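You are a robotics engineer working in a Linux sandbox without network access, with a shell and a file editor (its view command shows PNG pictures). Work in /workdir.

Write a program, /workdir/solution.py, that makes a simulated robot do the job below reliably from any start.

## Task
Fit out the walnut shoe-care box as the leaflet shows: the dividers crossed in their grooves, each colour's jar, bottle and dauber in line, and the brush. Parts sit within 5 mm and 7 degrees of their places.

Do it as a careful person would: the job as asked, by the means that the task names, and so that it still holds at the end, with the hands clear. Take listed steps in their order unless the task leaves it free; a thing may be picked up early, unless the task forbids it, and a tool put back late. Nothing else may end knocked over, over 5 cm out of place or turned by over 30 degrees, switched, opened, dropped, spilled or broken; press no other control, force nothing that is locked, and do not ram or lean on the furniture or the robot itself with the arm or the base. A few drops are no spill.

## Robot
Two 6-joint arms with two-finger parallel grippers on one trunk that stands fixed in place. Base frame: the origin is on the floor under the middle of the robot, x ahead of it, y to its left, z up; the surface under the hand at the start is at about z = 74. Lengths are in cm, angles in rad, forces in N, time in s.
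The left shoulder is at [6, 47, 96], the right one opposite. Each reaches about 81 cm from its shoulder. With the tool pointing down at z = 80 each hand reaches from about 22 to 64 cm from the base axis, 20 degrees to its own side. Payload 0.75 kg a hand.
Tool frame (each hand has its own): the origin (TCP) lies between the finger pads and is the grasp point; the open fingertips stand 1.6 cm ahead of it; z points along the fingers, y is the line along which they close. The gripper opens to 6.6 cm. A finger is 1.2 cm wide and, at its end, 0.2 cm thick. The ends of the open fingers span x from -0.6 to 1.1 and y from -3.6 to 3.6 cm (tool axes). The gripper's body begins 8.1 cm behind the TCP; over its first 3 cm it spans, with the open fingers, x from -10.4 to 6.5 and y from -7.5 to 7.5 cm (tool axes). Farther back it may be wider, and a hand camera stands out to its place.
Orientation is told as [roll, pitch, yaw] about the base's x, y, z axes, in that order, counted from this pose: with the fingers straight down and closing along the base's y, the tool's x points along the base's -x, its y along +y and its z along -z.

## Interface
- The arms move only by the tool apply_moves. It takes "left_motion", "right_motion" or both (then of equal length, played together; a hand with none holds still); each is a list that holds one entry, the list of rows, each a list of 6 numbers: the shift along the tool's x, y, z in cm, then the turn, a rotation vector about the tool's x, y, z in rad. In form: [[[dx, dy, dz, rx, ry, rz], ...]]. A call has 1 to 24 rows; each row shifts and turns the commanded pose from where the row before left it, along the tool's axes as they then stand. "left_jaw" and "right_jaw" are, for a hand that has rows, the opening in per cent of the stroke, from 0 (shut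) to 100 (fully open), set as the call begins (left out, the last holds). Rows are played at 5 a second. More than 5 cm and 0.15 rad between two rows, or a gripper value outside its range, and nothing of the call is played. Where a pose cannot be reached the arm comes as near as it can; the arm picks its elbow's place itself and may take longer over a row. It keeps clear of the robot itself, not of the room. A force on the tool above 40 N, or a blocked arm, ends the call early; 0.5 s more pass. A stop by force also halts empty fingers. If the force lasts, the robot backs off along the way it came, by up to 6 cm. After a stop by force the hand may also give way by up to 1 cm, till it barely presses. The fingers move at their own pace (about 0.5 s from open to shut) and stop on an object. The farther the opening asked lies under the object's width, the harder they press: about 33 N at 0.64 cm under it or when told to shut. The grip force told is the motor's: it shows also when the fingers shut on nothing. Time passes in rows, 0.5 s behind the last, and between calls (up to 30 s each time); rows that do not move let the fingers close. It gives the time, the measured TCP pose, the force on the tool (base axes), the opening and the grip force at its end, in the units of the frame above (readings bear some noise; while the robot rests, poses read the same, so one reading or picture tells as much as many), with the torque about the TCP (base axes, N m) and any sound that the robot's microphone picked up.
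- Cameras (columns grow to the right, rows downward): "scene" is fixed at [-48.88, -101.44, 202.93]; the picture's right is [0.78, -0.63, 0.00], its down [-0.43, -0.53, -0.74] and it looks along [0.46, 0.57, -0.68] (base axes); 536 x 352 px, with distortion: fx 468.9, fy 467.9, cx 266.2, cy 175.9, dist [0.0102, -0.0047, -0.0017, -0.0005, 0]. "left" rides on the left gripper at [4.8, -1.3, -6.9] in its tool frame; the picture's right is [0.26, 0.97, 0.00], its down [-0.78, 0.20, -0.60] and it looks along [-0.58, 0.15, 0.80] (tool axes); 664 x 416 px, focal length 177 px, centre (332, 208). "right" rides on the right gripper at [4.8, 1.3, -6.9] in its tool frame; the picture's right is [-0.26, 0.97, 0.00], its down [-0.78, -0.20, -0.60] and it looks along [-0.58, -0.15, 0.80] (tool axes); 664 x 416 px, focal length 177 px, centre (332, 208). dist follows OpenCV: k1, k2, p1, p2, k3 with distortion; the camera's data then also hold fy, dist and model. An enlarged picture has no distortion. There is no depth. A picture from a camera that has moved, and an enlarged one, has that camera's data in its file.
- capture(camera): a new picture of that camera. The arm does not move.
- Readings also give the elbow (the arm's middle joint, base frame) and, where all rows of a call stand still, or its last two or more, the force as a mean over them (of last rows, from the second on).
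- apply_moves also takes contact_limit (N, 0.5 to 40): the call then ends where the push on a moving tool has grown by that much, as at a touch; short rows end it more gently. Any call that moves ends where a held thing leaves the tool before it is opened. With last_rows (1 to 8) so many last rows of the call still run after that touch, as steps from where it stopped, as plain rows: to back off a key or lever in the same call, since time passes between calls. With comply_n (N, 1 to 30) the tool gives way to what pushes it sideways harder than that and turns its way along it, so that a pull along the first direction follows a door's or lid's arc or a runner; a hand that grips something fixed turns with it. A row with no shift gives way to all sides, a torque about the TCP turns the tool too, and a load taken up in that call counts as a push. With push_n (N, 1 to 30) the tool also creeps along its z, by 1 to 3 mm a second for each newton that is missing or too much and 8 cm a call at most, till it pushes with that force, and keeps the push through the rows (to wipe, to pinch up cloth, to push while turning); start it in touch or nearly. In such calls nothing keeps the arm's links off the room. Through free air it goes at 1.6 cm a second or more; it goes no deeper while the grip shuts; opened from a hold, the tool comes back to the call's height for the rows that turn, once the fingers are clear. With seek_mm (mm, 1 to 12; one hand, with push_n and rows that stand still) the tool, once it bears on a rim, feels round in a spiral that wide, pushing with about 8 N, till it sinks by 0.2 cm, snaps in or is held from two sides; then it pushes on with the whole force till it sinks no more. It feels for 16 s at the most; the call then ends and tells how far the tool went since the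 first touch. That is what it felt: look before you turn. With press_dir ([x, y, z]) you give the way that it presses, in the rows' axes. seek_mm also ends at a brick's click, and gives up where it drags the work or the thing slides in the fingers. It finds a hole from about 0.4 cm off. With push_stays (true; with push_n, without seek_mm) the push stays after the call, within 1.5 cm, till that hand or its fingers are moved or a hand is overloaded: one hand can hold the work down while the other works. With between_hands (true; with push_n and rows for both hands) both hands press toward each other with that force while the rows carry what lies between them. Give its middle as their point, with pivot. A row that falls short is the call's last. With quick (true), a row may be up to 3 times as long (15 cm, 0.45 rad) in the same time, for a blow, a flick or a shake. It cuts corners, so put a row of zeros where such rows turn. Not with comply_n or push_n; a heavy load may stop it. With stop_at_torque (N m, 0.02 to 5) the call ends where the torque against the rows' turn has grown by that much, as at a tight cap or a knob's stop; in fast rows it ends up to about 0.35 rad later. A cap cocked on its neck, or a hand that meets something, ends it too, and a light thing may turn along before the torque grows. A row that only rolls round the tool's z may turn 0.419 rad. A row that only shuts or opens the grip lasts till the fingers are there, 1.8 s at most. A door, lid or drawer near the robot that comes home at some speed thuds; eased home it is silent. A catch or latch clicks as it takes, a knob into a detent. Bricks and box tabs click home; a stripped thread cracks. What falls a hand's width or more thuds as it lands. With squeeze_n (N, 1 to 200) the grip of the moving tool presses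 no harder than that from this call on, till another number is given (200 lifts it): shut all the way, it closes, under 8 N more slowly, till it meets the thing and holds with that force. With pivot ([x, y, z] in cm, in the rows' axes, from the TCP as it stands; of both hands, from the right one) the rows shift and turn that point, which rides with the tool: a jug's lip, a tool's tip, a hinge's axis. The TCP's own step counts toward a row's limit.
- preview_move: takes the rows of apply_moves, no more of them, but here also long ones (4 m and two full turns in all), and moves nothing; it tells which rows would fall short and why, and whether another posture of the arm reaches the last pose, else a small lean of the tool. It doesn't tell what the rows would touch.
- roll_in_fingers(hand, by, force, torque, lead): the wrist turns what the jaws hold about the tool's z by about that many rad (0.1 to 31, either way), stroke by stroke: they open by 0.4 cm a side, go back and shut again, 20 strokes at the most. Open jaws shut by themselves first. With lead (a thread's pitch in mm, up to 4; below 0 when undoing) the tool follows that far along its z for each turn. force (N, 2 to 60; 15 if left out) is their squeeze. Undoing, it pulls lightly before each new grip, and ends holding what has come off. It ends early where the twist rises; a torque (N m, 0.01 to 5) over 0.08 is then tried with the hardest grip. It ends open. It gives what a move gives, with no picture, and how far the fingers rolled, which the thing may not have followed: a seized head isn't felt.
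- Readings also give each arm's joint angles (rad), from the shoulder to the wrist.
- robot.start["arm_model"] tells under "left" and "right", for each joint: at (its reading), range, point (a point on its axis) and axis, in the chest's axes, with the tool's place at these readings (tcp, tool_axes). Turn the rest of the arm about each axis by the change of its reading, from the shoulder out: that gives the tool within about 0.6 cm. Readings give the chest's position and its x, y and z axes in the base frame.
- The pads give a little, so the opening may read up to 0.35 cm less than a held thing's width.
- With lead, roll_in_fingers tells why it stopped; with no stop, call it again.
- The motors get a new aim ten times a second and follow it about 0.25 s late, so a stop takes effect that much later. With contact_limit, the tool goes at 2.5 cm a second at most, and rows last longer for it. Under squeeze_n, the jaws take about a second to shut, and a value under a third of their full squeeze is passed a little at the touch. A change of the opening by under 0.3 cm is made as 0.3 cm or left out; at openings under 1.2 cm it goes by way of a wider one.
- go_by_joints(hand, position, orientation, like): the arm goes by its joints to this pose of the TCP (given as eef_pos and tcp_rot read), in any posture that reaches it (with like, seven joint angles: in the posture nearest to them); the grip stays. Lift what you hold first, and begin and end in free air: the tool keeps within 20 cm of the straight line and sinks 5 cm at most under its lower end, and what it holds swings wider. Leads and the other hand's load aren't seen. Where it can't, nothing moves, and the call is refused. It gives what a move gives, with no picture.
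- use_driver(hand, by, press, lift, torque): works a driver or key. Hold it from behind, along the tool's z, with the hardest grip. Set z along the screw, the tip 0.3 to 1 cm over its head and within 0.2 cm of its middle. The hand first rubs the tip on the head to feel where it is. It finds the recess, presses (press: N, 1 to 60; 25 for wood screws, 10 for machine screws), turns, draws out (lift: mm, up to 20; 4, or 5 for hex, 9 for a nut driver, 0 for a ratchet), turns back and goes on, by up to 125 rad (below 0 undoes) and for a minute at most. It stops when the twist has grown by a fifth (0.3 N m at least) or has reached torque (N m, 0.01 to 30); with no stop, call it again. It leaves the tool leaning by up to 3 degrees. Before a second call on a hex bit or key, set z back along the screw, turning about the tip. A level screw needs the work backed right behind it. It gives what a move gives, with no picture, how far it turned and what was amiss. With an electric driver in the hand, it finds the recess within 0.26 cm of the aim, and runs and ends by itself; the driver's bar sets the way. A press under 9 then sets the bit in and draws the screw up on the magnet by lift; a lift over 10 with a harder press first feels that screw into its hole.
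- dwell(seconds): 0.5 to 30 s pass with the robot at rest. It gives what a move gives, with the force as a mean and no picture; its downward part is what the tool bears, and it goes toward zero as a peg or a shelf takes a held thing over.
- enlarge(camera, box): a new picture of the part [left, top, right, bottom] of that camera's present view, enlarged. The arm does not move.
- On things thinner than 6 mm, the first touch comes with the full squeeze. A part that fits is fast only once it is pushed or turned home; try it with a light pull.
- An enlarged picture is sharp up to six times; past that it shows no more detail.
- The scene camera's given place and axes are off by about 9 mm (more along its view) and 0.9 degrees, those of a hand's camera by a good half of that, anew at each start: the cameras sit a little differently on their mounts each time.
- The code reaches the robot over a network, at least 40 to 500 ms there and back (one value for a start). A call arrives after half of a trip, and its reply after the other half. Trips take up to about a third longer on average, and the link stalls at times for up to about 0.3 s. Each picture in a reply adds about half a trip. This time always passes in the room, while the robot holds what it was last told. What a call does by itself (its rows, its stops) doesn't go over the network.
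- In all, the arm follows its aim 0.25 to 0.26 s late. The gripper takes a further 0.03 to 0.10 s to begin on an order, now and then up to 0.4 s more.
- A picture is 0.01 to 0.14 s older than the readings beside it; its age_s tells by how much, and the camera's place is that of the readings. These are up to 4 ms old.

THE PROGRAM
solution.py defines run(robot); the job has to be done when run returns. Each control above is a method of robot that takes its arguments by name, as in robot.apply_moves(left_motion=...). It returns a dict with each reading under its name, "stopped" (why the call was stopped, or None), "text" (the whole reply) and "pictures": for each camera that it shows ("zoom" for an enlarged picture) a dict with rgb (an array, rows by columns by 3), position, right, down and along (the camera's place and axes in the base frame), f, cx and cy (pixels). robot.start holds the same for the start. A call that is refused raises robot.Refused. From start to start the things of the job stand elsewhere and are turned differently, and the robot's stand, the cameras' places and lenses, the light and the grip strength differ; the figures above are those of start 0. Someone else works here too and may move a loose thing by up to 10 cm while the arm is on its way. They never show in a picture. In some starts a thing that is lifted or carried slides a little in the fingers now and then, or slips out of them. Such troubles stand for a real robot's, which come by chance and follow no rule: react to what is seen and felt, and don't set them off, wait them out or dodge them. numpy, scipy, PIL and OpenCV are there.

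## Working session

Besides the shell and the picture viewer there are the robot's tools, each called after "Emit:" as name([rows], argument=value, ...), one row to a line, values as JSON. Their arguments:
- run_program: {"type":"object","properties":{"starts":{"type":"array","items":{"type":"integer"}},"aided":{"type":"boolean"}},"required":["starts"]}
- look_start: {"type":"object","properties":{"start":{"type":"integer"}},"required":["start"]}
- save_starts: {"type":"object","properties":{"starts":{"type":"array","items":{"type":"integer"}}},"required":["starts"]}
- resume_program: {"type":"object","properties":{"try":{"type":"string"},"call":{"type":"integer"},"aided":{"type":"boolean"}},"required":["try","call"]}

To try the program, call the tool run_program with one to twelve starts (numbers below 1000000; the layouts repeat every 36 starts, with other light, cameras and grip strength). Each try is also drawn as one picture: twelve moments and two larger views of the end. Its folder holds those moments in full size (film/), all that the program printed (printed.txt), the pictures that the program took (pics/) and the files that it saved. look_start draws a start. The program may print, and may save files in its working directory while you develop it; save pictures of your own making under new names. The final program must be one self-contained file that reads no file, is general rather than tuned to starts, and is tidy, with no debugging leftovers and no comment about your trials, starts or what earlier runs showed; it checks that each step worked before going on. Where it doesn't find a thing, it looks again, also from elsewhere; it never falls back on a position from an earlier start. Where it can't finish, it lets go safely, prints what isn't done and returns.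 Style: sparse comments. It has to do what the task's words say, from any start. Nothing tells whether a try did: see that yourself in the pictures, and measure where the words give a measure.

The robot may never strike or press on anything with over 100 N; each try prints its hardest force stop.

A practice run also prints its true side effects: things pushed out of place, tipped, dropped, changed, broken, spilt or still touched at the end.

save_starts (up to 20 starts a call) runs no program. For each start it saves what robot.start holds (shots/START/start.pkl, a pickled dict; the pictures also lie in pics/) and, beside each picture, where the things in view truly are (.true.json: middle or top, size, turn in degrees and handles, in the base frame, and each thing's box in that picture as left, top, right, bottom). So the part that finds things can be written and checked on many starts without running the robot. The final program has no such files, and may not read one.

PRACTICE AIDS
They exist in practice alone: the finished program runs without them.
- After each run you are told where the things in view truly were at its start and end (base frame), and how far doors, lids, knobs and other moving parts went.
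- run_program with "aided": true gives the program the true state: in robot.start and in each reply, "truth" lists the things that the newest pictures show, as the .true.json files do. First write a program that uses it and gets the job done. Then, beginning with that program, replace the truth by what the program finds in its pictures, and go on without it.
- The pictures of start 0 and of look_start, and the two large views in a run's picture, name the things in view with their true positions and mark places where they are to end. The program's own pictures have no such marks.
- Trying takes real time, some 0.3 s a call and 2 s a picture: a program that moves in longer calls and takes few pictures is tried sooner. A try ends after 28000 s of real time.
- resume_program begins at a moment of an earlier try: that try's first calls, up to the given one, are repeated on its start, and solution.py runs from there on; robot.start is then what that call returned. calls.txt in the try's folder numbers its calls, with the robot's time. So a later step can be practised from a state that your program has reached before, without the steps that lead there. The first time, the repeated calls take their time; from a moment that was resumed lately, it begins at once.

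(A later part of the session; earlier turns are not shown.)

```bash
cd /workdir; cat src/d_arm.py src/e_world.py
```

```text
# ---------------------------------------------------------------- arms

JOINTS = [0, 1, 3, 4, 5, 6]
LINK_TO_TOOL = np.array([[0.0, 0, 1], [0, 1, 0], [-1, 0, 0]])
STRAIGHTEST = 0.25
OPEN = 6.6
DECK = np.array([14.0, 82.0])  # x and z of the front edge of the robot's own body
WRIST = np.array([(5, 0, -8, 2), (-8, 0, -10.8, 2.8), (0, 5.9, -6, 2.3), (0, -5.9, -6, 2.3), (0, 5.2, -9.6, 2.6), (0, -5.2, -9.6, 2.6),
                  (0, 0, -14, 4), (0, 0, -20, 4)])


def spin(axis, angle):
    R = np.zeros(np.shape(angle) + (3, 3))
    i, j = (axis + 1) % 3, (axis + 2) % 3
    R[..., axis, axis] = 1
    R[..., i, i] = R[..., j, j] = np.cos(angle)
    R[..., j, i] = np.sin(angle)
    R[..., i, j] = -np.sin(angle)
    return R


class Linkage:
    """Closed-form kinematics in the angles waist, shoulder, elbow bend, forearm roll, wrist pitch, roll."""

    def __init__(self, model, chest):
        points = carry(chest, np.array(model["point"])[JOINTS])
        tool = chest @ pose(model["tcp"], Rotation.from_matrix(np.array(model["tool_axes"]).T).as_matrix())
        self.shoulder = points[1]
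        self.upper, self.fore = np.linalg.norm(points[2] - points[1]), np.linalg.norm(points[4] - points[2])
        self.hand = np.linalg.norm(tool[:3, 3] - points[4])
        c, _ = self.solve(tool)
        fore = spin(2, c[0]) @ spin(1, c[1] + c[2])
        axes = [UP, fore[:, 1], fore[:, 1], fore[:, 0], (fore @ spin(0, c[3]))[:, 1], tool[:3, 2]]
        self.sign = np.sign((np.array(model["axis"])[JOINTS] @ chest[:3, :3].T * axes).sum(1))
        self.zero = c - self.sign * np.array(model["at"])[JOINTS]
        self.low, self.high = np.sort(np.array(model["range"])[JOINTS].T * self.sign + self.zero, axis=0)

    def forward(self, c):
        c = np.asarray(c, float)
        upper = spin(2, c[..., 0]) @ spin(1, c[..., 1])
        fore = upper @ spin(1, c[..., 2])
        hand = fore @ spin(0, c[..., 3]) @ spin(1, c[..., 4]) @ spin(0, c[..., 5])
        T = np.zeros(c.shape[:-1] + (4, 4))
        T[..., :3, :3], T[..., 3, 3] = hand @ LINK_TO_TOOL, 1
        T[..., :3, 3] = self.shoulder + self.upper * upper[..., 0] + self.fore * fore[..., 0] + self.hand * hand[..., 0]
        return T

    def solve(self, T):
        """The angles for a pose, and by how much the arm falls short of it."""
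        w = T[..., :3, 3] - self.hand * T[..., :3, 2] - self.shoulder
        radius, reach = np.hypot(w[..., 0], w[..., 1]), np.linalg.norm(w, axis=-1)
        a, b = self.upper, self.fore
        bend = np.arccos(np.clip((reach ** 2 - a * a - b * b) / (2 * a * b), -1, math.cos(STRAIGHTEST)))
        short = np.maximum(reach - np.sqrt(a * a + b * b + 2 * a * b * np.cos(bend)), 0)
        waist = np.arctan2(w[..., 1], w[..., 0])
        lift = -np.arctan2(w[..., 2], radius) - np.arctan2(b * np.sin(bend), a + b * np.cos(bend))
        M = np.swapaxes(spin(2, waist) @ spin(1, lift + bend), -1, -2) @ T[..., :3, :3] @ LINK_TO_TOOL.T
        return np.stack([waist, lift, bend, np.arctan2(M[..., 1, 0], -M[..., 2, 0]),
                         np.arccos(np.clip(M[..., 0, 0], -1, 1)), np.arctan2(M[..., 0, 1], M[..., 0, 2])], -1), short


def picture_pose(picture):
    axes = np.array([picture["right"], picture["down"], picture["along"]]).T
    return pose(picture["position"], Rotation.from_matrix(axes).as_matrix())


class Mishap(Exception):
    """A step didn't work as planned."""


class Stopped(Mishap):
    """A move ended early."""


class BoxMoved(Mishap):
    """A picture doesn't show the box where it should."""


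class Arm:
    """One arm: its calibration, and moves that allow for the friction in its joints."""

    def __init__(self, robot, hand):
        self.robot, self.hand = robot, hand
        start = robot.start
        self.links = Linkage(start["arm_model"][hand], pose(start["chest position"], np.array(start["chest axes"]).T))
        self.side = np.sign(self.links.shoulder[1])
        self.error = np.zeros(12)  # joint offsets, the fingers' shift, the camera's turn
        self.band = np.array([1.4, 23, 5, 1.5, 4, 2]) / 1000  # half of what each joint's friction swallows
        self.lessons = 0
        self.cast = np.ones(3)
        self.level = 150.0
        self.jaw, self.held, self.grips = OPEN, None, None
        self.note(start)
        self.command = self.links.forward(self.now + self.lead(self.now, np.zeros(6)))
        self.mount = self.given_mount = inv(self.reading) @ picture_pose(start["pictures"][hand])

    def note(self, reply):
        self.reply = reply
        R = Rotation.from_euler("xyz", reply[self.hand + "_tcp_rot"]).as_matrix() @ DOWN_TOOL
        self.reading = pose(reply[self.hand + "_eef_pos"], R)
        self.opening = reply[self.hand + "_opening"]

    def capture(self):
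        """A picture, with the angles and the opening. The arm creeps on after a move, so its pose is read anew."""
        picture = self.robot.capture(camera=self.hand)["pictures"][self.hand]
        self.reading = picture_pose(picture) @ inv(self.given_mount)
        return picture, self.now, self.opening

    def true_pose(self, c, error=None):
        error = self.error if error is None else error
        return self.links.forward(c + error[:6]) @ pose(error[6:9])

    def camera(self, c, error=None):
        error = self.error if error is None else error
        return self.true_pose(c, error) @ about((PAD, 0, TIP), error[9:]) @ self.mount

    def angles(self, T):
        c, short = self.links.solve(T @ pose(-self.error[6:9]))
        return c - self.error[:6], short

    @property
    def now(self):
        return self.links.solve(self.reading)[0]

    @property
    def tool(self):
        return self.true_pose(self.now)

    @property
    def load(self):
        """The pose of the held part."""
        return self.tool @ inv(self.held[1])

    @property
    def balls(self):
        """The gripper and what it holds, in the tool's frame."""
        balls = gripper_balls(self.side, max(self.opening, self.jaw))
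        if self.held:
            part, grasp = self.held
            balls = np.vstack([balls, np.c_[carry(inv(grasp), part.kind.balls[:, :3]), part.kind.balls[:, 3]]])
        return balls

    def strain(self, T):
        """How awkward poses are for this arm; infinite where it can't take them."""
        c, short = self.angles(T)
        margin = np.minimum(c - self.links.low, self.links.high - c).min(-1)
        bend, pitch = c[..., 2], c[..., 4]
        deck = (np.linalg.norm(np.maximum(carry(T, WRIST[:, :3])[..., ::2] - DECK, 0), axis=-1) - WRIST[:, 3]).min(-1)
        fair = (short < 1e-6) & (margin > 0.01) & (bend > STRAIGHTEST + 0.02) & (pitch > 0.17) & (np.abs(c[..., 3]) < 2.1) & (deck > 3.8)
        cost = 8 * np.maximum(0.95 - bend, 0) ** 2 + 6 * np.maximum(0.7 - pitch, 0) ** 2 + np.maximum(bend - 2, 0) ** 2
        cost += 0.3 * c[..., 3] ** 2 + 0.04 * c[..., 5] ** 2 + 2 * np.maximum(5.3 - deck, 0) ** 2
        cost += 150 * np.maximum(0.055 - margin, 0) + 50 * np.maximum(0.38 - bend, 0) + 50 * np.maximum(0.32 - pitch, 0)
        return np.where(fair, cost, np.inf)

    def lead(self, c, way):
        """How far the command has to run ahead. The shoulder's friction in lifting grows with the arm's reach."""
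        reach = self.links.upper * math.cos(c[1]) + self.links.fore * math.cos(c[1] + c[2])
        lead = way * self.band
        lead[1] = (way[1] - 1) * self.band[1] * max(0.3, (reach - 12) / 42)
        return lead

    def learn(self, miss, way):
        """The commanded pose can't be read: what a free move missed by corrects its estimate, and that of the friction."""
        miss = np.clip(miss, -0.02, 0.02) * (way != 0)
        gain = np.maximum((0.3, 0.5, 0.35, 0.2, 0.2, 0.2), 0.6 / (1 + 0.3 * self.lessons))
        rate = np.full(6, 0.05)
        gain[1], rate[1] = (gain[1], 0) if way[1] > 0 else (0.08, 0.2)
        self.command = self.links.forward(self.links.solve(self.command)[0] - gain * miss)
        self.band = np.clip(self.band + rate * way * miss, 0, (0.005, 0.04, 0.012, 0.006, 0.008, 0.006))
        self.lessons += 1

    def play(self, poses):
        """Sends commanded poses, one a row."""
        for first in range(0, len(poses), 24):
            rows, before = [], self.command
            for T in poses[first:first + 24]:
                step = inv(before) @ T
                rows.append(np.r_[step[:3, 3], turn_of(step[:3, :3])].tolist())
                before = T
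            orders = {self.hand + "_motion": [rows], self.hand + "_jaw": float(np.clip(self.jaw / OPEN * 100, 0, 100))}
            try:
                self.note(self.robot.apply_moves(**orders))
            except self.robot.Refused as refusal:
                raise Mishap(str(refusal)) from refusal
            self.command = before
            if self.reply["stopped"] or "out of reach" in self.reply["text"]:
                self.command, self.lessons = self.reading, 0
                raise Stopped(self.reply["stopped"] or "a pose is out of reach")
            if self.held and self.opening < self.grips.width - 0.45:
                raise Stopped("the part has left the fingers")

    def drive(self, commands):
        """Sends commanded angles, one set a row, with rows between where a step is too long."""
        poses, before = [], self.command
        for T in self.links.forward(commands):
            d = gap(before, T)
            parts = math.ceil(max(np.linalg.norm(d[:3]) / 4.8, np.linalg.norm(d[3:]) / 0.145, 1e-9))
            poses += [between(before, T, (k + 1) / parts) for k in range(parts)]
            before = T
        self.play(poses)

    def track(self, rows):
        """Moves through angles, one set a row, and gives the way that each joint turned last."""
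        commands, anchor, way = [], rows[0], np.zeros(6)
        for c in rows[1:]:
            turned = np.abs(c - anchor) > 0.001
            way, anchor = np.where(turned, np.sign(c - anchor), way), np.where(turned, c, anchor)
            commands.append(c + self.lead(c, way))
        self.drive(commands + commands[-1:])
        return way

    def follow(self, path, pace=4.0, free=True):
        path = np.vstack([self.now, path])
        steps = np.diff(path, axis=0)
        lengths = np.maximum(np.linalg.norm(np.diff(self.links.forward(path)[:, :3, 3], axis=0), axis=1),
                             np.maximum(28 * np.linalg.norm(steps, axis=1), 1e-6))
        along, marks = np.r_[0, np.cumsum(lengths)], [0.0]
        while marks[-1] < along[-1]:
            marks.append(marks[-1] + min(pace, 0.3 * pace + 0.7 * marks[-1], 0.15 * pace + 0.45 * (along[-1] - marks[-1])))
        way = self.track(np.array([np.interp(marks, along, joint) for joint in path.T]).T)
        if free and self.reply[self.hand + "_ft_force"][2] < 10:
            self.learn(path[-1] - self.now, way)

    def nimble(self, c, point):
        """Angles that shift a point of the tool by 1 cm in x and in y, or turn it about the vertical, by waist and wrist alone."""
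        here = self.true_pose(c) @ pose(point)
        slopes = np.array([gap(here, self.true_pose(c + 1e-4 * e) @ pose(point)) for e in np.eye(6)]).T / 1e-4
        weights = np.array([1, 1, 0.1, 1, 1, 8])[:, None]
        light = slopes * weights * (1, 0, 0, 1, 1, 1)
        return (np.linalg.solve(light.T @ light + 0.3 * np.eye(6), light.T) * weights.T)[:, [0, 1, 5]]

    def glide(self, T, pace=2.0, free=True):
        """Moves the tool along a straight line to a true pose."""
        here = self.tool
        count = 1 + int(np.linalg.norm(T[:3, 3] - here[:3, 3]) / 1.5)
        self.follow(self.angles(np.array([between(here, T, (k + 1) / count) for k in range(count)]))[0], pace, free)

    def settle(self, T, point, across=0.1, tries=3):
        """Trims the level place of a point of the tool, and its heading, without turning the heavy joints back."""
        for _ in range(tries):
            d = gap(self.tool @ pose(point), T @ pose(point))
            if math.hypot(d[0], d[1]) < across and abs(d[5]) < 0.008:
                return
            self.follow([self.now + self.nimble(self.now, point) @ d[[0, 1, 5]]])

    def height(self, T, point):
        return (carry(self.tool, point) - carry(T, point))[2]

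    def descend(self, T, point, across=0.1):
        """Comes down to a pose in two steps, so that the friction is known for the last."""
        for _ in range(2):
            for rest in (0.45, 0.05, 0.0):
                if self.height(T, point) > rest + 0.15:
                    self.glide(shifted(T, rest * UP), 1.0)
            self.settle(T, point, across)
            if self.height(T, point) > -0.25:
                return
            self.glide(shifted(T, 1.0 * UP), 1.0)
        self.glide(T, 1.0)

    def grip(self, width):
        self.jaw = width
        self.play([self.command] * 2)


# ---------------------------------------------------------------- what is where

CONTACT = np.array([PAD, 0, 0.9])
HALF_TURN = planar(0, 0, 0, np.pi)


def ring(radius, z, n=6):
    return [(radius * math.cos(a), radius * math.sin(a), z) for a in np.arange(n) * 2 * np.pi / n]


def grid(*axes):
    return list(itertools.product(*axes))


def stand(*sizes):
    s = Shape()
    s.blocks = [((-x / 2, -y / 2, 0), (x / 2, y / 2, z)) for x, y, z in sizes]
    return s


class Rest:
    """A way to lie, with its middle over the origin, and by how much its tilt is unsure."""

    def __init__(self, kind, roll, pitch, height):
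        R = turn([0, pitch, 0]) @ turn([roll, 0, 0])
        upright = roll == pitch == 0
        lowest = ((kind.balls[:, :3] - kind.middle) @ R[2] - kind.balls[:, 3]).min()
        self.T = pose((0, 0, height - lowest), R) @ pose(-kind.middle)
        self.probes = kind.probes if upright else kind.bulk
        self.boxed = height >= FLOOR
        self.tilt = 0.15 if (roll + abs(pitch)) % (np.pi / 2) or height == RIM else 0.0 if upright else 0.04
        self.yaws = [0] if upright and kind.round else np.arange(0, np.pi * (2 - upright), (0.8 if upright else 1.4) / kind.size.max())


class Grips:
    """Grasps that close on one width, as tool poses in the part's frame, and how awkward each is.

    A way is x and z of the spot, the tool's cant about x, its lean, and how far its tips pass the spot."""

    def __init__(self, shape, width, ways, steepest=np.pi, slack=1.7):
        ways = np.array(ways)
        poses = np.array([pose((x, 0, z), turn([cant, 0, 0])) @ tool_pose((0, 0, 0), 0, lean) @ pose((-PAD, 0, past - TIP))
                          for x, z, cant, lean, past in ways])
        balls = np.vstack([gripper_balls(side, width) for side in (1, -1)])
        clear = (shape.distance(carry(poses, balls[:, :3])) - 1.25 * balls[:, 3])[:, balls[:, 3] > 0.4].min(1) > -0.2
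        x, _, cant, lean, _ = ways[clear].T
        skew = np.abs(np.sin(2 * cant))
        self.width, self.gape, self.poses, self.slant = width, min(OPEN, width + slack), poses[clear], 0.25 + skew.max() / 2
        self.awkward = 0.04 * x * x + 0.5 * (lean < -0.1) + 3 * (lean > steepest) + 3 * (skew > 0.1) + 2 * skew
< truncated lines 317-324 >
...ape, probes, bulk, size, grips, spare, base=0.0, rack=None, sure=1.3):
        self.name, self.shape, self.probes, self.bulk, self.size = name, shape, probes, bulk, np.array(size)
        self.grips, self.spare, self.rack, self.sure = Grips(shape, *grips), Grips(shape, *spare), rack, sure
        self.round, self.flat = size[0] == size[1], size[1] < 1
        self.middle = np.array([0, 0, size[2] / 2])
        r = size[1] / 2
        self.balls = np.array([(x, 0, z, r) for x in np.linspace(r - size[0] / 2, size[0] / 2 - r, 1 if self.round else 9)
                               for z in np.linspace(r, size[2] - r, 4 if self.round else 2)])
        self.turns = np.array([planar(0, 0, 0, a) for a in np.arange(0, 2 * np.pi, np.pi / (12 if self.round else 1))])
        tilts = grid([0], (0, 0.5, 1.0, np.pi / 2)) if self.round else grid((0, 0.75, np.pi / 2), (0, -3 / size[0], 3 / size[0]))
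        self.rests = [Rest(self, 0, 0, base)] + [Rest(self, roll, pitch, height) for roll, pitch in tilts for height in (0, FLOOR, RIM)]


LEANS = np.radians(np.r_[-64:-40:4, -40:40:8, 40:65:4])
SIDELONG = np.radians([-120, -105, -90, -75, -60, 60, 75, 90, 105, 120])
ACROSS = grid((-np.pi / 2, np.pi / 2), np.radians(np.arange(-40, 41, 10)))
BOX, GRIPPER = box_shape(), gripper_shape()
BOX_PROBES = [("felt", 0.3, grid((-3.5, -1, 1.5), (-5, 0, 5, 10), [1]) + grid((-4, 0, 4), [-11.9], [1])),
              ("walnut", 0.7, grid((-7.1, 5.2, 7.1), np.arange(-8, 15, 3.1), [4]) + grid((-5, -1, 3), (-14.6, -9, 14.6), [4])),
              ("walnut", -0.3, grid((-9.5, 9.5), (-10, 0, 10), [4.5]) + grid((-4, 4), (-17, 17), [4.5]))]


def divider(long):
    half = 11.65 if long else 5.85
    xs = [x for x in np.arange(0.7 - half, half - 0.5, (half - 0.7) / (7 if long else 4)) if not long or abs((x + 2.9) % 5.8 - 2.9) > 0.6]
    ends = (-half - 1, half + 1)
    probes = [("pine top", 1, grid(xs, [0], [3.4])), ("pine top", -0.8, grid(xs, (-0.9, 0.9), [3.4])), ("pine top", -0.2, grid(ends, [0], [3.4]))]
    bulk = [("pine", 1, grid(xs, [0], (0.7, 2.7))), ("pine", -0.6, grid(xs, [0], (-0.9, 4.3))), ("pine", -0.3, grid(ends, [0], (0.7, 2.7)))]
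    grips = 0.6, grid((-8.7, -2.9, 2.9, 8.7) if long else (-2.9, 2.9), [2.75], [0], LEANS, [0.7])
    spots = (-9.8, -3.5, 3.5, 9.8) if long else (-4.8, -3.5, 3.5, 4.8)
    spare = 3.4, [(x, 1.7, cant, lean, 0.2 - abs(math.tan(lean)) / 2) for x in spots for cant, lean in ACROSS], np.pi, 1.0
    return Kind("long divider" if long else "short divider", divider_shape(long), probes, bulk, (2 * half, 0.6, 3.4), grips, spare,
                0.8, stand((1.16 * half + 2, 2.0, 2.0), (1.16 * half + 2.7, 4.9, 0.8)), 1.2)


def jar(c):
    probes = [(c + " top", 0.7, ring(1.5, 5.3) + ring(0.6, 5.3, 3)), (c + " top", -0.7, ring(3, 5.3)), (c, 0.3, ring(1.2, 3.8))]
    bulk = [(c, 0.8, ring(1.3, 3.8) + ring(1.3, 4.8)), (c, 0.2, ring(1.3, 0.5)), (c, -0.7, ring(3.3, 4.6) + ring(1, 6.7))]
    grips, spare = (4.1, grid([0], [4.75], [0], LEANS, [0.7])), (4.6, grid([0], [1.3], [0], SIDELONG, [0.7]))
    return Kind(c + " jar", jar_shape(c), probes, bulk, (4.6, 4.6, 5.3), grips, spare)


def bottle(c):
    probes = [("white top", 0.6, ring(0.7, 8.4)), ("white top", -0.6, ring(1.9, 8.4)), (c, 0.6, ring(1.8, 4.8)), (c, -0.3, ring(3.8, 4))]
    bulk = [("white", 0.4, ring(0.5, 7.7)), ("white", -0.3, ring(2.1, 7.7)), (c, 0.7, ring(1.2, 5.0) + ring(1.2, 0.5, 3)), (c, -0.4, ring(3.5, 5))]
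    grips, spare = (2.3, grid([0], [7.45], [0], LEANS, [0.7])), (4.5, grid([0], [3.0], [0], SIDELONG, [0.7]))
    return Kind(c + " bottle", bottle_shape(c), probes, bulk, (4.5, 4.5, 8.4), grips, spare, sure=1.25)


def dauber(c):
    m, band = c.replace("black", "dark"), ("brass", 0.3, [(0, 0, 7.7)])
    probes = [(m, 0.7, ring(0.6, 9.6)), (m, 0.4, grid([0], [0], (4.4, 5.2, 6, 6.8))), band, (m, -1, ring(1.7, 5.2) + ring(2, 9.6))]
    bulk = [(m, 0.4, ring(0.5, 9.3)), (m, 0.5, grid([0], [0], np.arange(1, 7))), band, (m, -1, ring(1.6, 2) + ring(1.6, 5) + ring(2.1, 9.3))]
    grips, spare = (2.1, grid([0], [9.3], [0], LEANS, [0.7]), 0.66), (1.1, grid([0], (2.2, 5.4), [0], SIDELONG, [0.5]))
    return Kind(c + " dauber", dauber_shape(c), probes, bulk, (2.2, 2.2, 10.4), grips, spare, 0.6, stand((4.2, 4.2, 3.0)), 1.1)


def brush():
    xs = np.linspace(-5.2, 5.2, 6)
    beside = grid((-4, 0, 4), (-2.9, 2.9), [4.8]) + grid((-7.4, 7.4), (-0.8, 0.8), [4.8])
    probes = [("beech top", 1, grid(xs, (-1, 1), [4.8])), ("beech top", -0.8, beside)]
    bulk = [("beech", 0.7, grid(xs, (-1, 1), [4.1])), ("black", 0.3, grid(xs, [0], [1.4])), ("beech", -0.6, beside + grid(xs, [0], [6.2]))]
    spots = -2.5, 0, 2.5
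    grips = 4.0, grid(spots, [4.25], [0], LEANS, [0.7]) + grid(spots, [3.95], (-0.55, -0.35, 0.35, 0.55), LEANS, [0.7])
    spare = 5.0, [(x, 2.5, cant, lean, 0.7) for x in (-3, 3) for cant, lean in ACROSS]
    return Kind("brush", brush_shape(), probes, bulk, (12.8, 4.0, 5.0), grips, spare)


LONG, SHORT, BRUSH = divider(True), divider(False), brush()
JARS, BOTTLES, DAUBERS = ([make(c) for c in COLOURS] for make in (jar, bottle, dauber))


class Shot(View):
    """A hand camera's picture; its pose follows the arm's calibration."""

    def __init__(self, arm, picture, angles, opening):
        covers = [finger_hull(side, opening) for side in (1, -1)]
        super().__init__(picture, arm.mount, 1, covers)
        colour = table_colour(self.rgb / np.float32(arm.cast), self.free, 0.07)
        if colour is not None:
            arm.level = 0.3 * arm.level + 0.7 * colour.mean()
        self.rgb *= np.float32(TABLE_COLOUR.mean() / (arm.level * arm.cast))
        self.arm, self.angles = arm, angles
        self.refresh()

    def refresh(self):
        self.camera, self.tool = self.arm.camera(self.angles), self.arm.true_pose(self.angles)


def learn_camera(arm, takes):
    """Finds the camera's colour cast, and its place beside the fingers, from (picture, angles, opening)."""
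    mount = arm.mount
    views = [View(p, mount, 1, [finger_hull(side, opening) for side in (1, -1)]) for p, _, opening in takes]
    colours = [c for c in (table_colour(v.rgb, v.free, 0.3) for v in views) if c is not None] or [TABLE_COLOUR]
    arm.cast = np.median([c / c.mean() for c in colours], 0) * TABLE_COLOUR.mean() / TABLE_COLOUR
    arm.level = np.median([c.mean() for c in colours])
    gain = TABLE_COLOUR.mean() / (arm.level * arm.cast)
    sights = [(View(p, mount, gain), finger_shape(side, opening), np.eye(4)) for p, _, opening in takes[:5] for side in (1, -1)]
    found = max((fit(sights, loose((0, 0, 0), (0.4, 0.4, 0.8), 0, mount[:3, :3])) for _ in range(2)), key=lambda f: f.score)
    arm.mount = inv(found.motion) @ mount if found.score > 0.4 else mount


class Calibration:
    """A Kalman filter over both arms' errors and the box's place, fed by every picture of the box."""

    ARM = [0.02, 0.012, 0.012, 0.04, 0.03, 0.04, 0.08, 0.08, 0.1, 0.009, 0.009, 0.009]
    JITTER = np.array([0.5, 0.6, 0.8, 2.0, 2.0, 1.5]) / 1000

    def __init__(self, arms):
        self.arms = arms
        self.place = np.zeros(3)
        self.covariance = np.diag(np.r_[self.ARM, self.ARM, 1, 1, 1] ** 2)

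    @property
    def box(self):
        return planar(self.place[0], self.place[1], TABLE, self.place[2])

    def put_box(self, T, shift=1.2, yaw=0.06):
        self.place = np.array([T[0, 3], T[1, 3], heading(T[:3, 0])])
        self.covariance[24:] = self.covariance[:, 24:] = 0
        self.unsettle(shift, yaw)

    def unsettle(self, shift, yaw):
        self.covariance[24:, 24:] += np.diag([shift, shift, yaw]) ** 2

    def expect(self, shot):
        """How the box seems to move in a shot with each unknown, and with the joints' play."""
        shot.refresh()
        centre, first = shot.tool[:3, 3], 12 * self.arms.index(shot.arm)
        slopes = np.zeros((6, 27))
        for k in range(12):
            D = shot.camera @ inv(shot.arm.camera(shot.angles, shot.arm.error + 1e-4 * np.eye(12)[k]))
            slopes[:, first + k] = np.r_[carry(D, centre) - centre, turn_of(D[:3, :3])] / 1e-4
        slopes[0, 24] = slopes[1, 25] = 1
        slopes[:, 26] = np.r_[np.cross(UP, centre - self.box[:3, 3]), UP]
        play = slopes[:, first:first + 6] * self.JITTER
        return centre, slopes, play @ play.T + np.diag([0.03] * 3 + [0.0015] * 3) ** 2

    def freedom(self, shot):
        centre, slopes, noise = self.expect(shot)
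        return Freedom(centre, np.linalg.cholesky(slopes @ self.covariance @ slopes.T + 4 * noise))

    def update(self, shot, freedom, found):
        centre, slopes, noise = self.expect(shot)
        seen = np.r_[carry(found.motion, centre) - centre, turn_of(found.motion[:3, :3])]
        evidence = np.linalg.inv(found.information - 0.999 * np.eye(6))
        S = slopes @ self.covariance @ slopes.T + noise + 6 * freedom.basis @ evidence @ freedom.basis.T
        S = S * max(1, seen @ np.linalg.solve(S, seen) / 16)
        gain = self.covariance @ slopes.T @ np.linalg.inv(S)
        change = gain @ seen
        self.covariance = self.covariance - gain @ S @ gain.T
        for k, arm in enumerate(self.arms):
            arm.error = arm.error + change[12 * k:12 * k + 12]
        self.place = self.place + change[24:]
        shot.refresh()


class Chart:
    """Several views, laid over level planes, in which parts are sought by their probes."""

    def __init__(self, views, low=(18, -62), high=(86, 62), cell=0.3):
        self.views, self.cell = views, cell
        xs, ys = (np.arange(a, b, cell) for a, b in zip(low, high))
        self.floor = np.stack(np.meshgrid(xs, ys, [TABLE], indexing="ij"), -1)[:, :, 0].astype(np.float32)
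        self.steep, self.maps = [], {}
        for view in views:
            v, u = np.indices(view.free.shape, np.float32)
            ray = np.stack([(u - view.centre[0]) / view.f, (v - view.centre[1]) / view.f, np.ones_like(u)], -1)
            self.steep.append(np.uint8(view.free * np.maximum(unit(ray) @ -view.camera[2, :3], 0) ** 3))

    def lay(self, view, image, z):
        """A view's image, laid over the level z."""
        plane = np.array([(0, self.cell, 0), (self.cell, 0, 0), self.floor[0, 0] + z * UP - view.eye]).T
        lens = np.array([(view.f, 0, view.centre[0]), (0, view.f, view.centre[1]), (0, 0, 1)])
        flags = cv2.INTER_LINEAR | cv2.WARP_INVERSE_MAP
        return cv2.warpPerspective(image, lens @ view.camera[:3, :3].T @ plane, self.floor.shape[1::-1], flags=flags) / np.float32(255)

    def layers(self, material, z):
        """From each view, the material's likeness over the level z, and the weight that it has there."""
        for view, steep in zip(self.views, self.steep):
            over = view.eye[2] - TABLE - z
            if over > 2:
                yield self.lay(view, view.likeness(material), z), self.lay(view, steep, z) * np.float32(900 / over ** 2)

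    def map(self, material, z):
        z = round(z * 2.5) / 2.5
        if (material, z) not in self.maps:
            total, weights = np.zeros(self.floor.shape[:2], np.float32), 0.03
            for likeness, weight in self.layers(material, z):
                total, weights = total + likeness * weight, weights + weight
            self.maps[material, z] = total / weights
        return self.maps[material, z]

    def rate(self, probes, T):
        total = 0.0
        for material, weight, points in probes:
            for x, y, z in carry(T, points) - self.floor[0, 0]:
                i, j = np.clip(np.rint([x / self.cell, y / self.cell]), 0, np.array(self.floor.shape[:2]) - 1).astype(int)
                total += weight / len(points) * self.map(material, max(z, 0))[i, j] if z > -0.4 else 0
        return total

    def peaks(self, probes, rest, yaws, count, allowed=True):
        """The likeliest poses of a thing that rests as given, turned by any of the yaws."""
        best, which = np.full(self.floor.shape[:2], -9, np.float32), np.zeros(self.floor.shape[:2])
        rows, cols = best.shape
        for yaw in yaws:
            score = np.zeros_like(best)
            for material, weight, points in probes:
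                for x, y, z in carry(planar(0, 0, 0, yaw) @ rest, points):
                    i, j = round(x / self.cell), round(y / self.cell)
                    if z > 0 and abs(i) < rows and abs(j) < cols:
                        part = self.map(material, z)[max(i, 0):rows + min(i, 0), max(j, 0):cols + min(j, 0)]
                        score[max(-i, 0):rows + min(-i, 0), max(-j, 0):cols + min(-j, 0)] += np.float32(weight / len(points)) * part
            which[score > best] = yaw
            best = np.maximum(best, score)
        best = np.where(allowed, best, np.float32(-9))
        cv2.rectangle(best, (0, 0), (cols - 1, rows - 1), -9, int(6 / self.cell))
        found = []
        for _ in range(count):
            i, j = np.unravel_index(best.argmax(), best.shape)
            found.append((float(best[i, j]), planar(*self.floor[i, j], which[i, j]) @ rest))
            cv2.circle(best, (int(j), int(i)), int(2 / self.cell), -9, -1)
        return found


class Ground:
    """The bare table, and how high the unknown things on it can be: no view passes through them."""

    def __init__(self, chart, box):
        self.floor, self.cell, self.front = chart.floor, chart.cell, None
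        self.bare = cv2.distanceTransform((chart.map("table", 0) > 0.6).astype(np.uint8), cv2.DIST_L2, 3) * self.cell
        self.relief, solid = np.zeros(self.bare.shape, np.float32), self.floor[..., 0] > box[0, 3] - 18
        for z in np.arange(0, 13, 1.6):
            solid &= sum((weight > 0.1) * likeness ** 2 for likeness, weight in chart.layers("table", z)) < 0.7
            self.relief[solid] = z + 1.6
        self.relief = cv2.morphologyEx(self.relief, cv2.MORPH_OPEN, np.ones((9, 9)))
        leaflet = (self.floor[..., 0] - box[0, 3] - 19) / 0.55
        self.relief = np.clip(np.maximum(self.relief, leaflet), 0, 28).astype(np.float32)

    def explain(self, things):
        self.front = min(T[0, 3] for _, T in things)
        for shape, T in things:
            X = carry(inv(T), self.floor)
            beyond = (np.abs(X - shape.centre)[..., :2] - shape.extent[:2]).max(-1)
            self.relief[beyond < 2.5] = 0
            self.bare = np.minimum(self.bare, beyond - 1)
        self.relief = cv2.dilate(self.relief, np.ones((7, 7)))

    def cells(self, X):
        return tuple(np.clip(np.rint((X[:, :2] - self.floor[0, 0, :2]) / self.cell), 0, np.array(self.bare.shape) - 1).astype(int).T)

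    def bears(self, poses, balls):
        """Tells for each pose whether bare table lies under the balls, no nearer to its edge than the parts stood."""
        X = carry(poses, balls[:, :3])
        bare = self.bare[self.cells(X.reshape(-1, 3))].reshape(len(poses), -1)
        return ((bare > 0.7 * balls[:, 3]) & (X[..., 0] > self.front - 1)).all(1)

    def height(self, X):
        return self.relief[self.cells(X)]
```

```bash
cd /workdir; cat src/f_bench.py
```

```text
# ---------------------------------------------------------------- the bench as the pictures show it

SURVEY = [((33, 8, 100), -10, 10), ((52, 8, 99), -25, 22), ((44, 14, 100), -65, 15),
          ((54, 36, 99), -45, 5), ((44, 30, 99), 15, 12), ((30, 30, 101), 0, 0)]
SEARCHES = 5
STOCK = [LONG] + [SHORT] * 3 + BOTTLES + JARS + DAUBERS + [BRUSH]


class Part:
    """A part's pose is kept in the box's frame while it is in the box, and is None while it is held or lost."""

    def __init__(self, kind):
        self.kind, self.T, self.boxed, self.seat = kind, None, False, None
        self.home, self.last = None, np.array([45.0, 0.0, TABLE])
        self.searches, self.vain = SEARCHES, []  # where it was reached for in vain

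    def doubt(self, T, fading):
        away = np.linalg.norm(np.array([self.last] + self.vain) - carry(T, self.kind.middle), axis=1)
        return fading * min(away[0], 25) + 0.08 * (away[1:] < 3.5).sum()


class Bench:
    def __init__(self, robot):
        self.arms = [Arm(robot, hand) for hand in HANDS]
        self.calibration = Calibration(self.arms)
        self.parts, self.racks = [Part(kind) for kind in STOCK], []
        self.ground = self.busy = None
        self.first = []  # the survey's pictures
        self.just_found = False

    @property
    def box(self):
        return self.calibration.box

    def where(self, part):
        return self.box @ part.T if part.boxed else part.T

    def put(self, part, T):
        local = inv(self.box) @ T
        part.boxed = bool((np.abs(carry(local, part.kind.middle)[:2]) < (7.6, 15.05)).all())
        part.T, part.last = local if part.boxed else T, carry(T, part.kind.middle)

    def things(self, without=None):
        """Shapes and poses of all that is known to stand on the table."""
        parts = [(p.kind.shape, self.where(p)) for p in self.parts if p.T is not None and p is not without]
        return parts + self.racks + ([(BOX, self.box)] if self.calibration.place.any() else [])

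    def room(self, poses, balls, without=None, more=()):
        """For each pose, the balls' least distance from known things, and their depth in what may be a thing."""
        X = carry(poses, balls[:, :3]).reshape(-1, 3)
        radii = np.tile(balls[:, 3], len(X) // len(balls))
        free = X[:, 2] - TABLE
        for shape, T in self.things(without) + list(more):
            local = carry(inv(T), X)
            near = np.flatnonzero((np.abs(local - shape.centre) < shape.extent + 3 + radii[:, None]).all(1))
            free[near] = np.minimum(free[near], shape.distance(local[near]))
        depth = (self.ground.height(X) if self.ground else 12) + TABLE + radii - X[:, 2]
        return (free - radii).reshape(-1, len(balls)).min(1), np.maximum(depth.reshape(-1, len(balls)).max(1), 0)

    def other(self, arm):
        return self.arms[arm is self.arms[0]]

    def company(self, arm):
        """The other hand and its load, as things."""
        other = self.other(arm)
        return [(GRIPPER, other.tool), (other.held[0].kind.shape, other.load)] if other.held else []

    def travel(self, arm, goal):
        """Takes the arm to the goal's angles, as low over everything as is safe."""
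        balls, start = arm.balls, arm.now
        line = arm.true_pose(np.linspace(start, goal, 2 + int(np.abs(goal - start).max() / 0.04)))
        heights, routes = line[:, 2, 3].copy(), []
        apart = np.linalg.norm(line[:, None, :2, 3] - line[[0, -1], :2, 3], axis=2)
        excused = np.maximum(self.room(line[[0, -1]], balls)[1] - 0.4 * apart, 0).max(1)
        for rise in np.arange(0, 22, 1.5):
            line[:, 2, 3] = np.maximum(heights, min(heights[0], heights[-1]) + rise)
            path = arm.angles(line)[0]
            free, depth = self.room(arm.true_pose(path), balls, more=self.company(arm))
            lack = np.maximum(np.minimum(0.6 + 0.5 * apart.min(1), 3.0 if arm.held else 1.8) - free, 0).max()
            routes.append((30 * lack + 2 * np.maximum(depth - excused, 0).max() + rise, rise, path, line[:, 2, 3] - heights))
            if routes[-1][0] == rise:
                break
        _, _, path, raised = min(routes, key=lambda route: route[:2])
        if raised[0] > 1:
            arm.glide(arm.true_pose(path[0]), 3.0)
        if raised[-1] > 1:
            arm.follow(path[1:])
            arm.glide(arm.true_pose(goal), 3.0)
        else:
            arm.follow(np.vstack([path[1:], goal]))

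    def park(self, arm):
        goal = arm.angles(tool_pose((30, 42 * arm.side, 106), -0.2 * arm.side, 0.1))[0]
        if np.abs(arm.now - goal).max() > 0.15:
            self.travel(arm, goal)

    def call(self, arm):
        """Clears the table for this arm."""
        self.busy = self.other(arm)
        self.park(self.busy)
        self.busy = arm

    def shoot(self, arm):
        return Shot(arm, *arm.capture())

    def vantage(self, arm, target, distance, tried=(), along=None):
        """Angles from which the camera sees the target well, unlike those tried or along a line, and what they cost."""
        radial = heading(target - arm.links.shoulder)
        choices = itertools.product(np.radians(np.arange(-90, 91, 18)), np.radians(np.arange(-10, 51, 12)), (-0.8, 0, 0.8), (0, 5))
        T = np.array([tool_pose(target, radial + a, lean, roll) @ pose((-2.5, 0, -distance - more)) for a, lean, roll, more in choices])
        c, cost = arm.angles(T)[0], arm.strain(T) + 0.1 * (np.linalg.norm(T[:, :3, 3] - target, axis=1) - distance)
        free, depth = self.room(T, gripper_balls(arm.side, OPEN), more=self.company(arm))
        cost += 10 * np.maximum(2.8 - free, 0) + depth
        eyes = (T @ arm.mount)[:, :3, 3]
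        if along is not None:
            cost += 4 * np.maximum(0.6 - np.abs(unit(eyes - target) @ along), 0)
        for shape, where in self.things() + self.company(arm):
            back = inv(where)
            if shape.distance(carry(back, target)[None])[0] > 0.2:
                cost += 1.5 * shape.hides(np.tile(carry(back, target), (len(T), 1)), carry(back, eyes))
        for other in tried:
            cost += 4 * np.exp(-((c - other) ** 2).sum(1) / 0.8)
        return c[cost.argmin()], cost.min()

    def view(self, target, distance, shots=(), arms=None):
        """A picture of the target from a new side, by the arm that takes it most easily."""
        offers = []
        for arm in arms or self.arms:
            goal, cost = self.vantage(arm, np.array(target), distance, [s.angles for s in shots if s.arm is arm])
            offers.append((cost + (arm is not self.busy) + 99 * bool(arm.held), arm, goal))
        _, arm, goal = min(offers, key=lambda offer: offer[0])
        self.call(arm)
        arm.jaw = arm.jaw if arm.held else OPEN
        self.travel(arm, goal)
        return self.shoot(arm)

    def watch(self, arm, target):
        """A picture by the free hand, which sees from the side how this one holds its part."""
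        other = self.other(arm)
        self.travel(other, self.vantage(other, target, 13, along=arm.tool[:3, 1])[0])
        return self.shoot(other)

    def anchor(self, shot):
        """Ties a picture to the box, if it shows it."""
        appears = self.check_box(shot)
        shot.camera = self.box @ inv(appears) @ shot.camera
        return shot

    def blockers(self, shot, without=None):
        held = shot.arm.held
        own = [(held[0].kind.shape, shot.tool @ inv(held[1]))] if held and held[0] is not without else []
        return self.things(without) + own + self.company(shot.arm)

    def box_share(self, shot):
        return shot.sees(carry(self.box, grid((-7, 0, 7), (-14, -7, 0, 7, 14), [RIM]))).mean()

    def see_box(self, shot):
        """Refines the calibration by a picture. Gives the box's pose as it appears there, and whether the picture speaks against it."""
        if not self.box_share(shot):
            return None, False
        blockers = [(shape, T) for shape, T in self.blockers(shot) if shape is not BOX]
        freedom = self.calibration.freedom(shot)
        found = fit([(shot, BOX, self.box)], freedom, blockers)
        print("   box fit", round(found.score, 2), round(found.weakest, 2), found.count, gap(self.box, found.motion @ self.box).round(3))  # dbg
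        if found.weakest < 0.37 or found.count < 40:
            return None, found.count > 40 and found.weakest < (0.33 if found.count > 100 else 0.2)
        appears = inv(shot.camera) @ found.motion @ self.box
        self.calibration.update(shot, freedom, found)
        return shot.camera @ appears, False

    def check_box(self, shot):
        """The box's pose as a picture shows it, or as it is known where the picture can't tell."""
        appears, denied = self.see_box(shot)
        if denied and not self.just_found:
            raise BoxMoved("the box isn't where it was")
        return self.box if appears is None else appears

    def find_box(self, shots):
        chart = Chart(shots, (10, -46), (86, 44), 0.6)
        self.calibration.put_box(chart.peaks(BOX_PROBES, np.eye(4), np.radians(np.arange(0, 360, 8)), 1)[0][1])
        rough, guesses = self.box, []
        shots = sorted(shots, key=lambda s: -self.box_share(s) / np.linalg.norm(s.eye - rough[:3, 3]) ** 0.5)
        for flip, along in itertools.product((np.eye(4), HALF_TURN), (-3, 3)):
            T = rough @ pose((0, along, 0)) @ flip
            fits = [fit([(s, BOX, T)], loose(rough[:3, 3], (1.5, 2, 1), (0.03, 0.03, 0.08))) for s in shots[:3]]
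            guesses.append((np.mean([f.score for f in fits]), max(fits, key=lambda f: f.score).motion @ T))
        self.calibration.put_box(max(guesses, key=lambda guess: guess[0])[1], 1.5)
        return sum(self.see_box(s)[0] is not None for s in shots if self.box_share(s) > 0.3) > 1

    def plain(self, part, T, shot):
        """The share of a part at T that a picture would show."""
        size = part.kind.size
        X = carry(T, grid(*[(-a / 2.5, a / 2.5) for a in size[:2]], size[2] * np.array([0.4, 1])))
        seen = shot.sees(X)
        for shape, where in self.blockers(shot, part):
            seen &= ~shape.hides(carry(inv(where), X), carry(inv(where), shot.eye))
        return seen.mean()

    def measure(self, part, T, shots, shift=0.4, tilt=0.0):
        """Fits a part, near T, to the pictures that show it best."""
        kind = part.kind
        worth = [self.plain(part, T, shot) ** 2 / np.linalg.norm(shot.eye - T[:3, 3]) for shot in shots]
        best = [shots[k] for n, k in enumerate(np.argsort(worth)[:-5:-1]) if n == 0 or worth[k] > 0.005]
        upright = T[2, 2] > 0.99
        turns = (tilt * (not (kind.flat and upright and tilt < 0.1)), tilt, 0 if kind.round and upright else shift / 8 + tilt)
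        freedom = loose(carry(T, kind.middle), (shift, shift, 0.12 + 4 * tilt), turns, turn([0, 0, heading(T[:3, 0])]))
        found = fit([(shot, kind.shape, T) for shot in best], freedom, self.things(part))
        return found.score * min(1, found.count / 25), found.motion @ T

    def measure_either(self, part, T, shots, shift, tilt):
        """As measure, but a divider that doesn't stand is also tried with its edges swapped."""
        flips = [np.eye(4)] + [about(part.kind.middle, (np.pi, 0, 0))] * bool(part.kind.flat and T[2, 2] < 0.9)
        return max((self.measure(part, T @ flip, shots, shift, tilt) for flip in flips), key=lambda found: found[0])

    def crowded(self, part, T):
        X = carry(T, part.kind.balls[:, :3])
        things = [(shape, where) for shape, where in self.things(part) if shape is not part.kind.rack]
        return any((shape.distance(carry(inv(where), X)) < 0.7 * (shape is part.kind.shape)).mean() > 0.25 for shape, where in things)

    def sighting(self, part, T, chart, probes, shift, tilt):
        """Fits a part near T and rates it by colours and edges. What looked the same in the first pictures is a fixture."""
        kind, likely = part.kind, chart.rate(probes, T)
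        score, T = self.measure_either(part, T, chart.views, shift, tilt)
        if score < 0.25 or self.crowded(part, T):
            return 0, T
        sunk = max(TABLE - carry(T, kind.balls[:, :3])[:, 2].min(), 0)
        rating = max(likely, chart.rate(probes, T)) + 1.5 * score - sunk - tilt * kind.flat
        homes = [other.home for other in self.parts if other.kind is kind]
        if rating > 0.8 and all(home is not None and np.linalg.norm(carry(T, kind.middle) - home) > 2 for home in homes):
            rating -= 1.5 * max(self.measure(part, T, self.first, 0.15, 0.02)[0] - 0.25, 0)
        return rating, T

    def find(self, part, chart, rests, demand=0.0, fading=0.0):
        """Looks for a part all over a chart. With fading, a sighting counts for less the farther it is from the last."""
        kind, guesses = part.kind, []
        beyond = (np.abs(carry(inv(self.box), chart.floor)[..., :2]) - (7.6, 15.05)).max(-1)
        for rest in rests:
            allowed = beyond < kind.size.max() / 4 if rest.boxed else beyond > 0
            peaks = chart.peaks(rest.probes, rest.T, rest.yaws, 2 if rest.tilt else 14 if kind is SHORT else 5, allowed)
            guesses += [(likely - rest.tilt - part.doubt(T, fading), rest, T) for likely, T in peaks if likely > 0.3 and not self.crowded(part, T)]
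        guesses = sorted(guesses, key=lambda guess: -guess[0])[:3 + len(rests) // 2]
        found = [self.sighting(part, T, chart, rest.probes, 0.4 + 2 * rest.tilt, rest.tilt) for _, rest, T in guesses]
        if not found:
            return False
        rating, T = max(found, key=lambda sighting: sighting[0] - part.doubt(sighting[1], fading))
        if self.first and kind.round and rating < kind.sure + 0.3:
            head = kind.size[2] - 1.2
            for tilt, azimuth in grid((0.45, 0.9, 1.35), np.arange(10) * np.pi / 5):
                askew = pose(carry(T, head * UP), turn([0, 0, azimuth]) @ turn([0, tilt, 0])) @ pose(-head * UP)
                found.append(self.sighting(part, askew, chart, kind.bulk, 0.9, 0.2))
        rating, T = max(((rating - part.doubt(T, fading), T) for rating, T in found), key=lambda sighting: sighting[0])
        print("   find", kind.name, len(rests), round(rating, 2), 0, np.r_[carry(T, kind.middle), T[2, :3]].round(2))  # dbg
        if rating > kind.sure + demand:
            self.put(part, T)
        elif not fading:
            part.last = carry(T, kind.middle)
        return part.T is not None

    def locate(self, part):
        """Looks for a part around where it was last, from more and more sides, then all over the table."""
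        part.T, part.seat, shots = None, None, []
        demand = 0.45 - 0.06 * (SEARCHES - part.searches)
        part.searches -= 1
        centre = np.r_[part.last[:2], TABLE + 3]
        for reach in (0, 0, 0, 0, 9, 9, 9):
            angle = 2.1 * len(shots)
            shots.append(self.anchor(self.view(centre + reach * np.array([math.cos(angle), math.sin(angle), 0]), 22, shots)))
            chart = Chart(shots, centre[:2] - 21 - reach, centre[:2] + 21 + reach)
            if len(shots) > 2 and self.find(part, chart, part.kind.rests, demand - 0.075 * len(shots), 0.01):
                return True
        return self.find(part, Chart(shots + self.look_round()), part.kind.rests)

    def roll_call(self, shot, but=None):
        """Notes as lost the loose parts that a picture should show plainly and doesn't; tells whether all are there."""
        complete = True
        for part in self.parts:
            if part.T is not None and part.seat is None and part is not but:
                T = self.where(part)
                near = np.linalg.norm(carry(T, part.kind.middle) - shot.eye) < 22
                if near and self.plain(part, T, shot) > 0.7 and self.measure(part, T, [shot], 0.3)[0] < 0.12:
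                    print("   MISSING", part.kind.name, self.measure(part, T, [shot], 0.3)[0])  # dbg
                    part.T, complete = None, False
        return complete

    def relocate_box(self):
        centre, shots = self.box[:3, 3] + 3 * UP, []
        for _ in range(3):
            shots.append(self.view(centre, 26, shots))
        self.just_found = self.find_box(shots) or self.find_box(self.look_round())
        return self.just_found

    def look_round(self):
        shots = []
        for arm in self.arms:
            if arm.held:
                continue
            self.call(arm)
            arm.jaw, takes = OPEN, []
            for (x, y, z), azimuth, lean in SURVEY:
                self.travel(arm, arm.angles(tool_pose((x, y * arm.side, z), math.radians(azimuth) * arm.side, math.radians(lean)))[0])
                takes.append(arm.capture())
            if self.ground is None:
                learn_camera(arm, takes)
            shots += [Shot(arm, *take) for take in takes]
        return shots

    def survey(self):
        shots = self.look_round()
        found = self.find_box(shots)
        for arm in self.arms[::-1]:
            near = []
            for offset in ((0, 0, 3), (0, 0, 3), (0, 0, 3), (10, 14 * arm.side, 3)):
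                near.append(self.view(self.box[:3, 3] + offset, 20, near, [arm]))
                if self.box_share(near[-1]) > 0.3:
                    found = self.see_box(near[-1])[0] is not None
            shots += near
        if not found and not self.relocate_box():
            return False
        for shot in shots:
            shot.refresh()
        chart = Chart(shots)
        self.ground = Ground(chart, self.box)
        for part in self.parts:
            self.find(part, chart, part.kind.rests[:1])
        self.racks = [(p.kind.rack, shifted(p.T, (0, 0, TABLE - p.T[2, 3]))) for p in self.parts if p.T is not None and p.kind.rack]
        self.ground.explain(self.things())
        self.first = shots
        for part in self.parts:
            part.home = None if part.T is None else part.last
        return True
```

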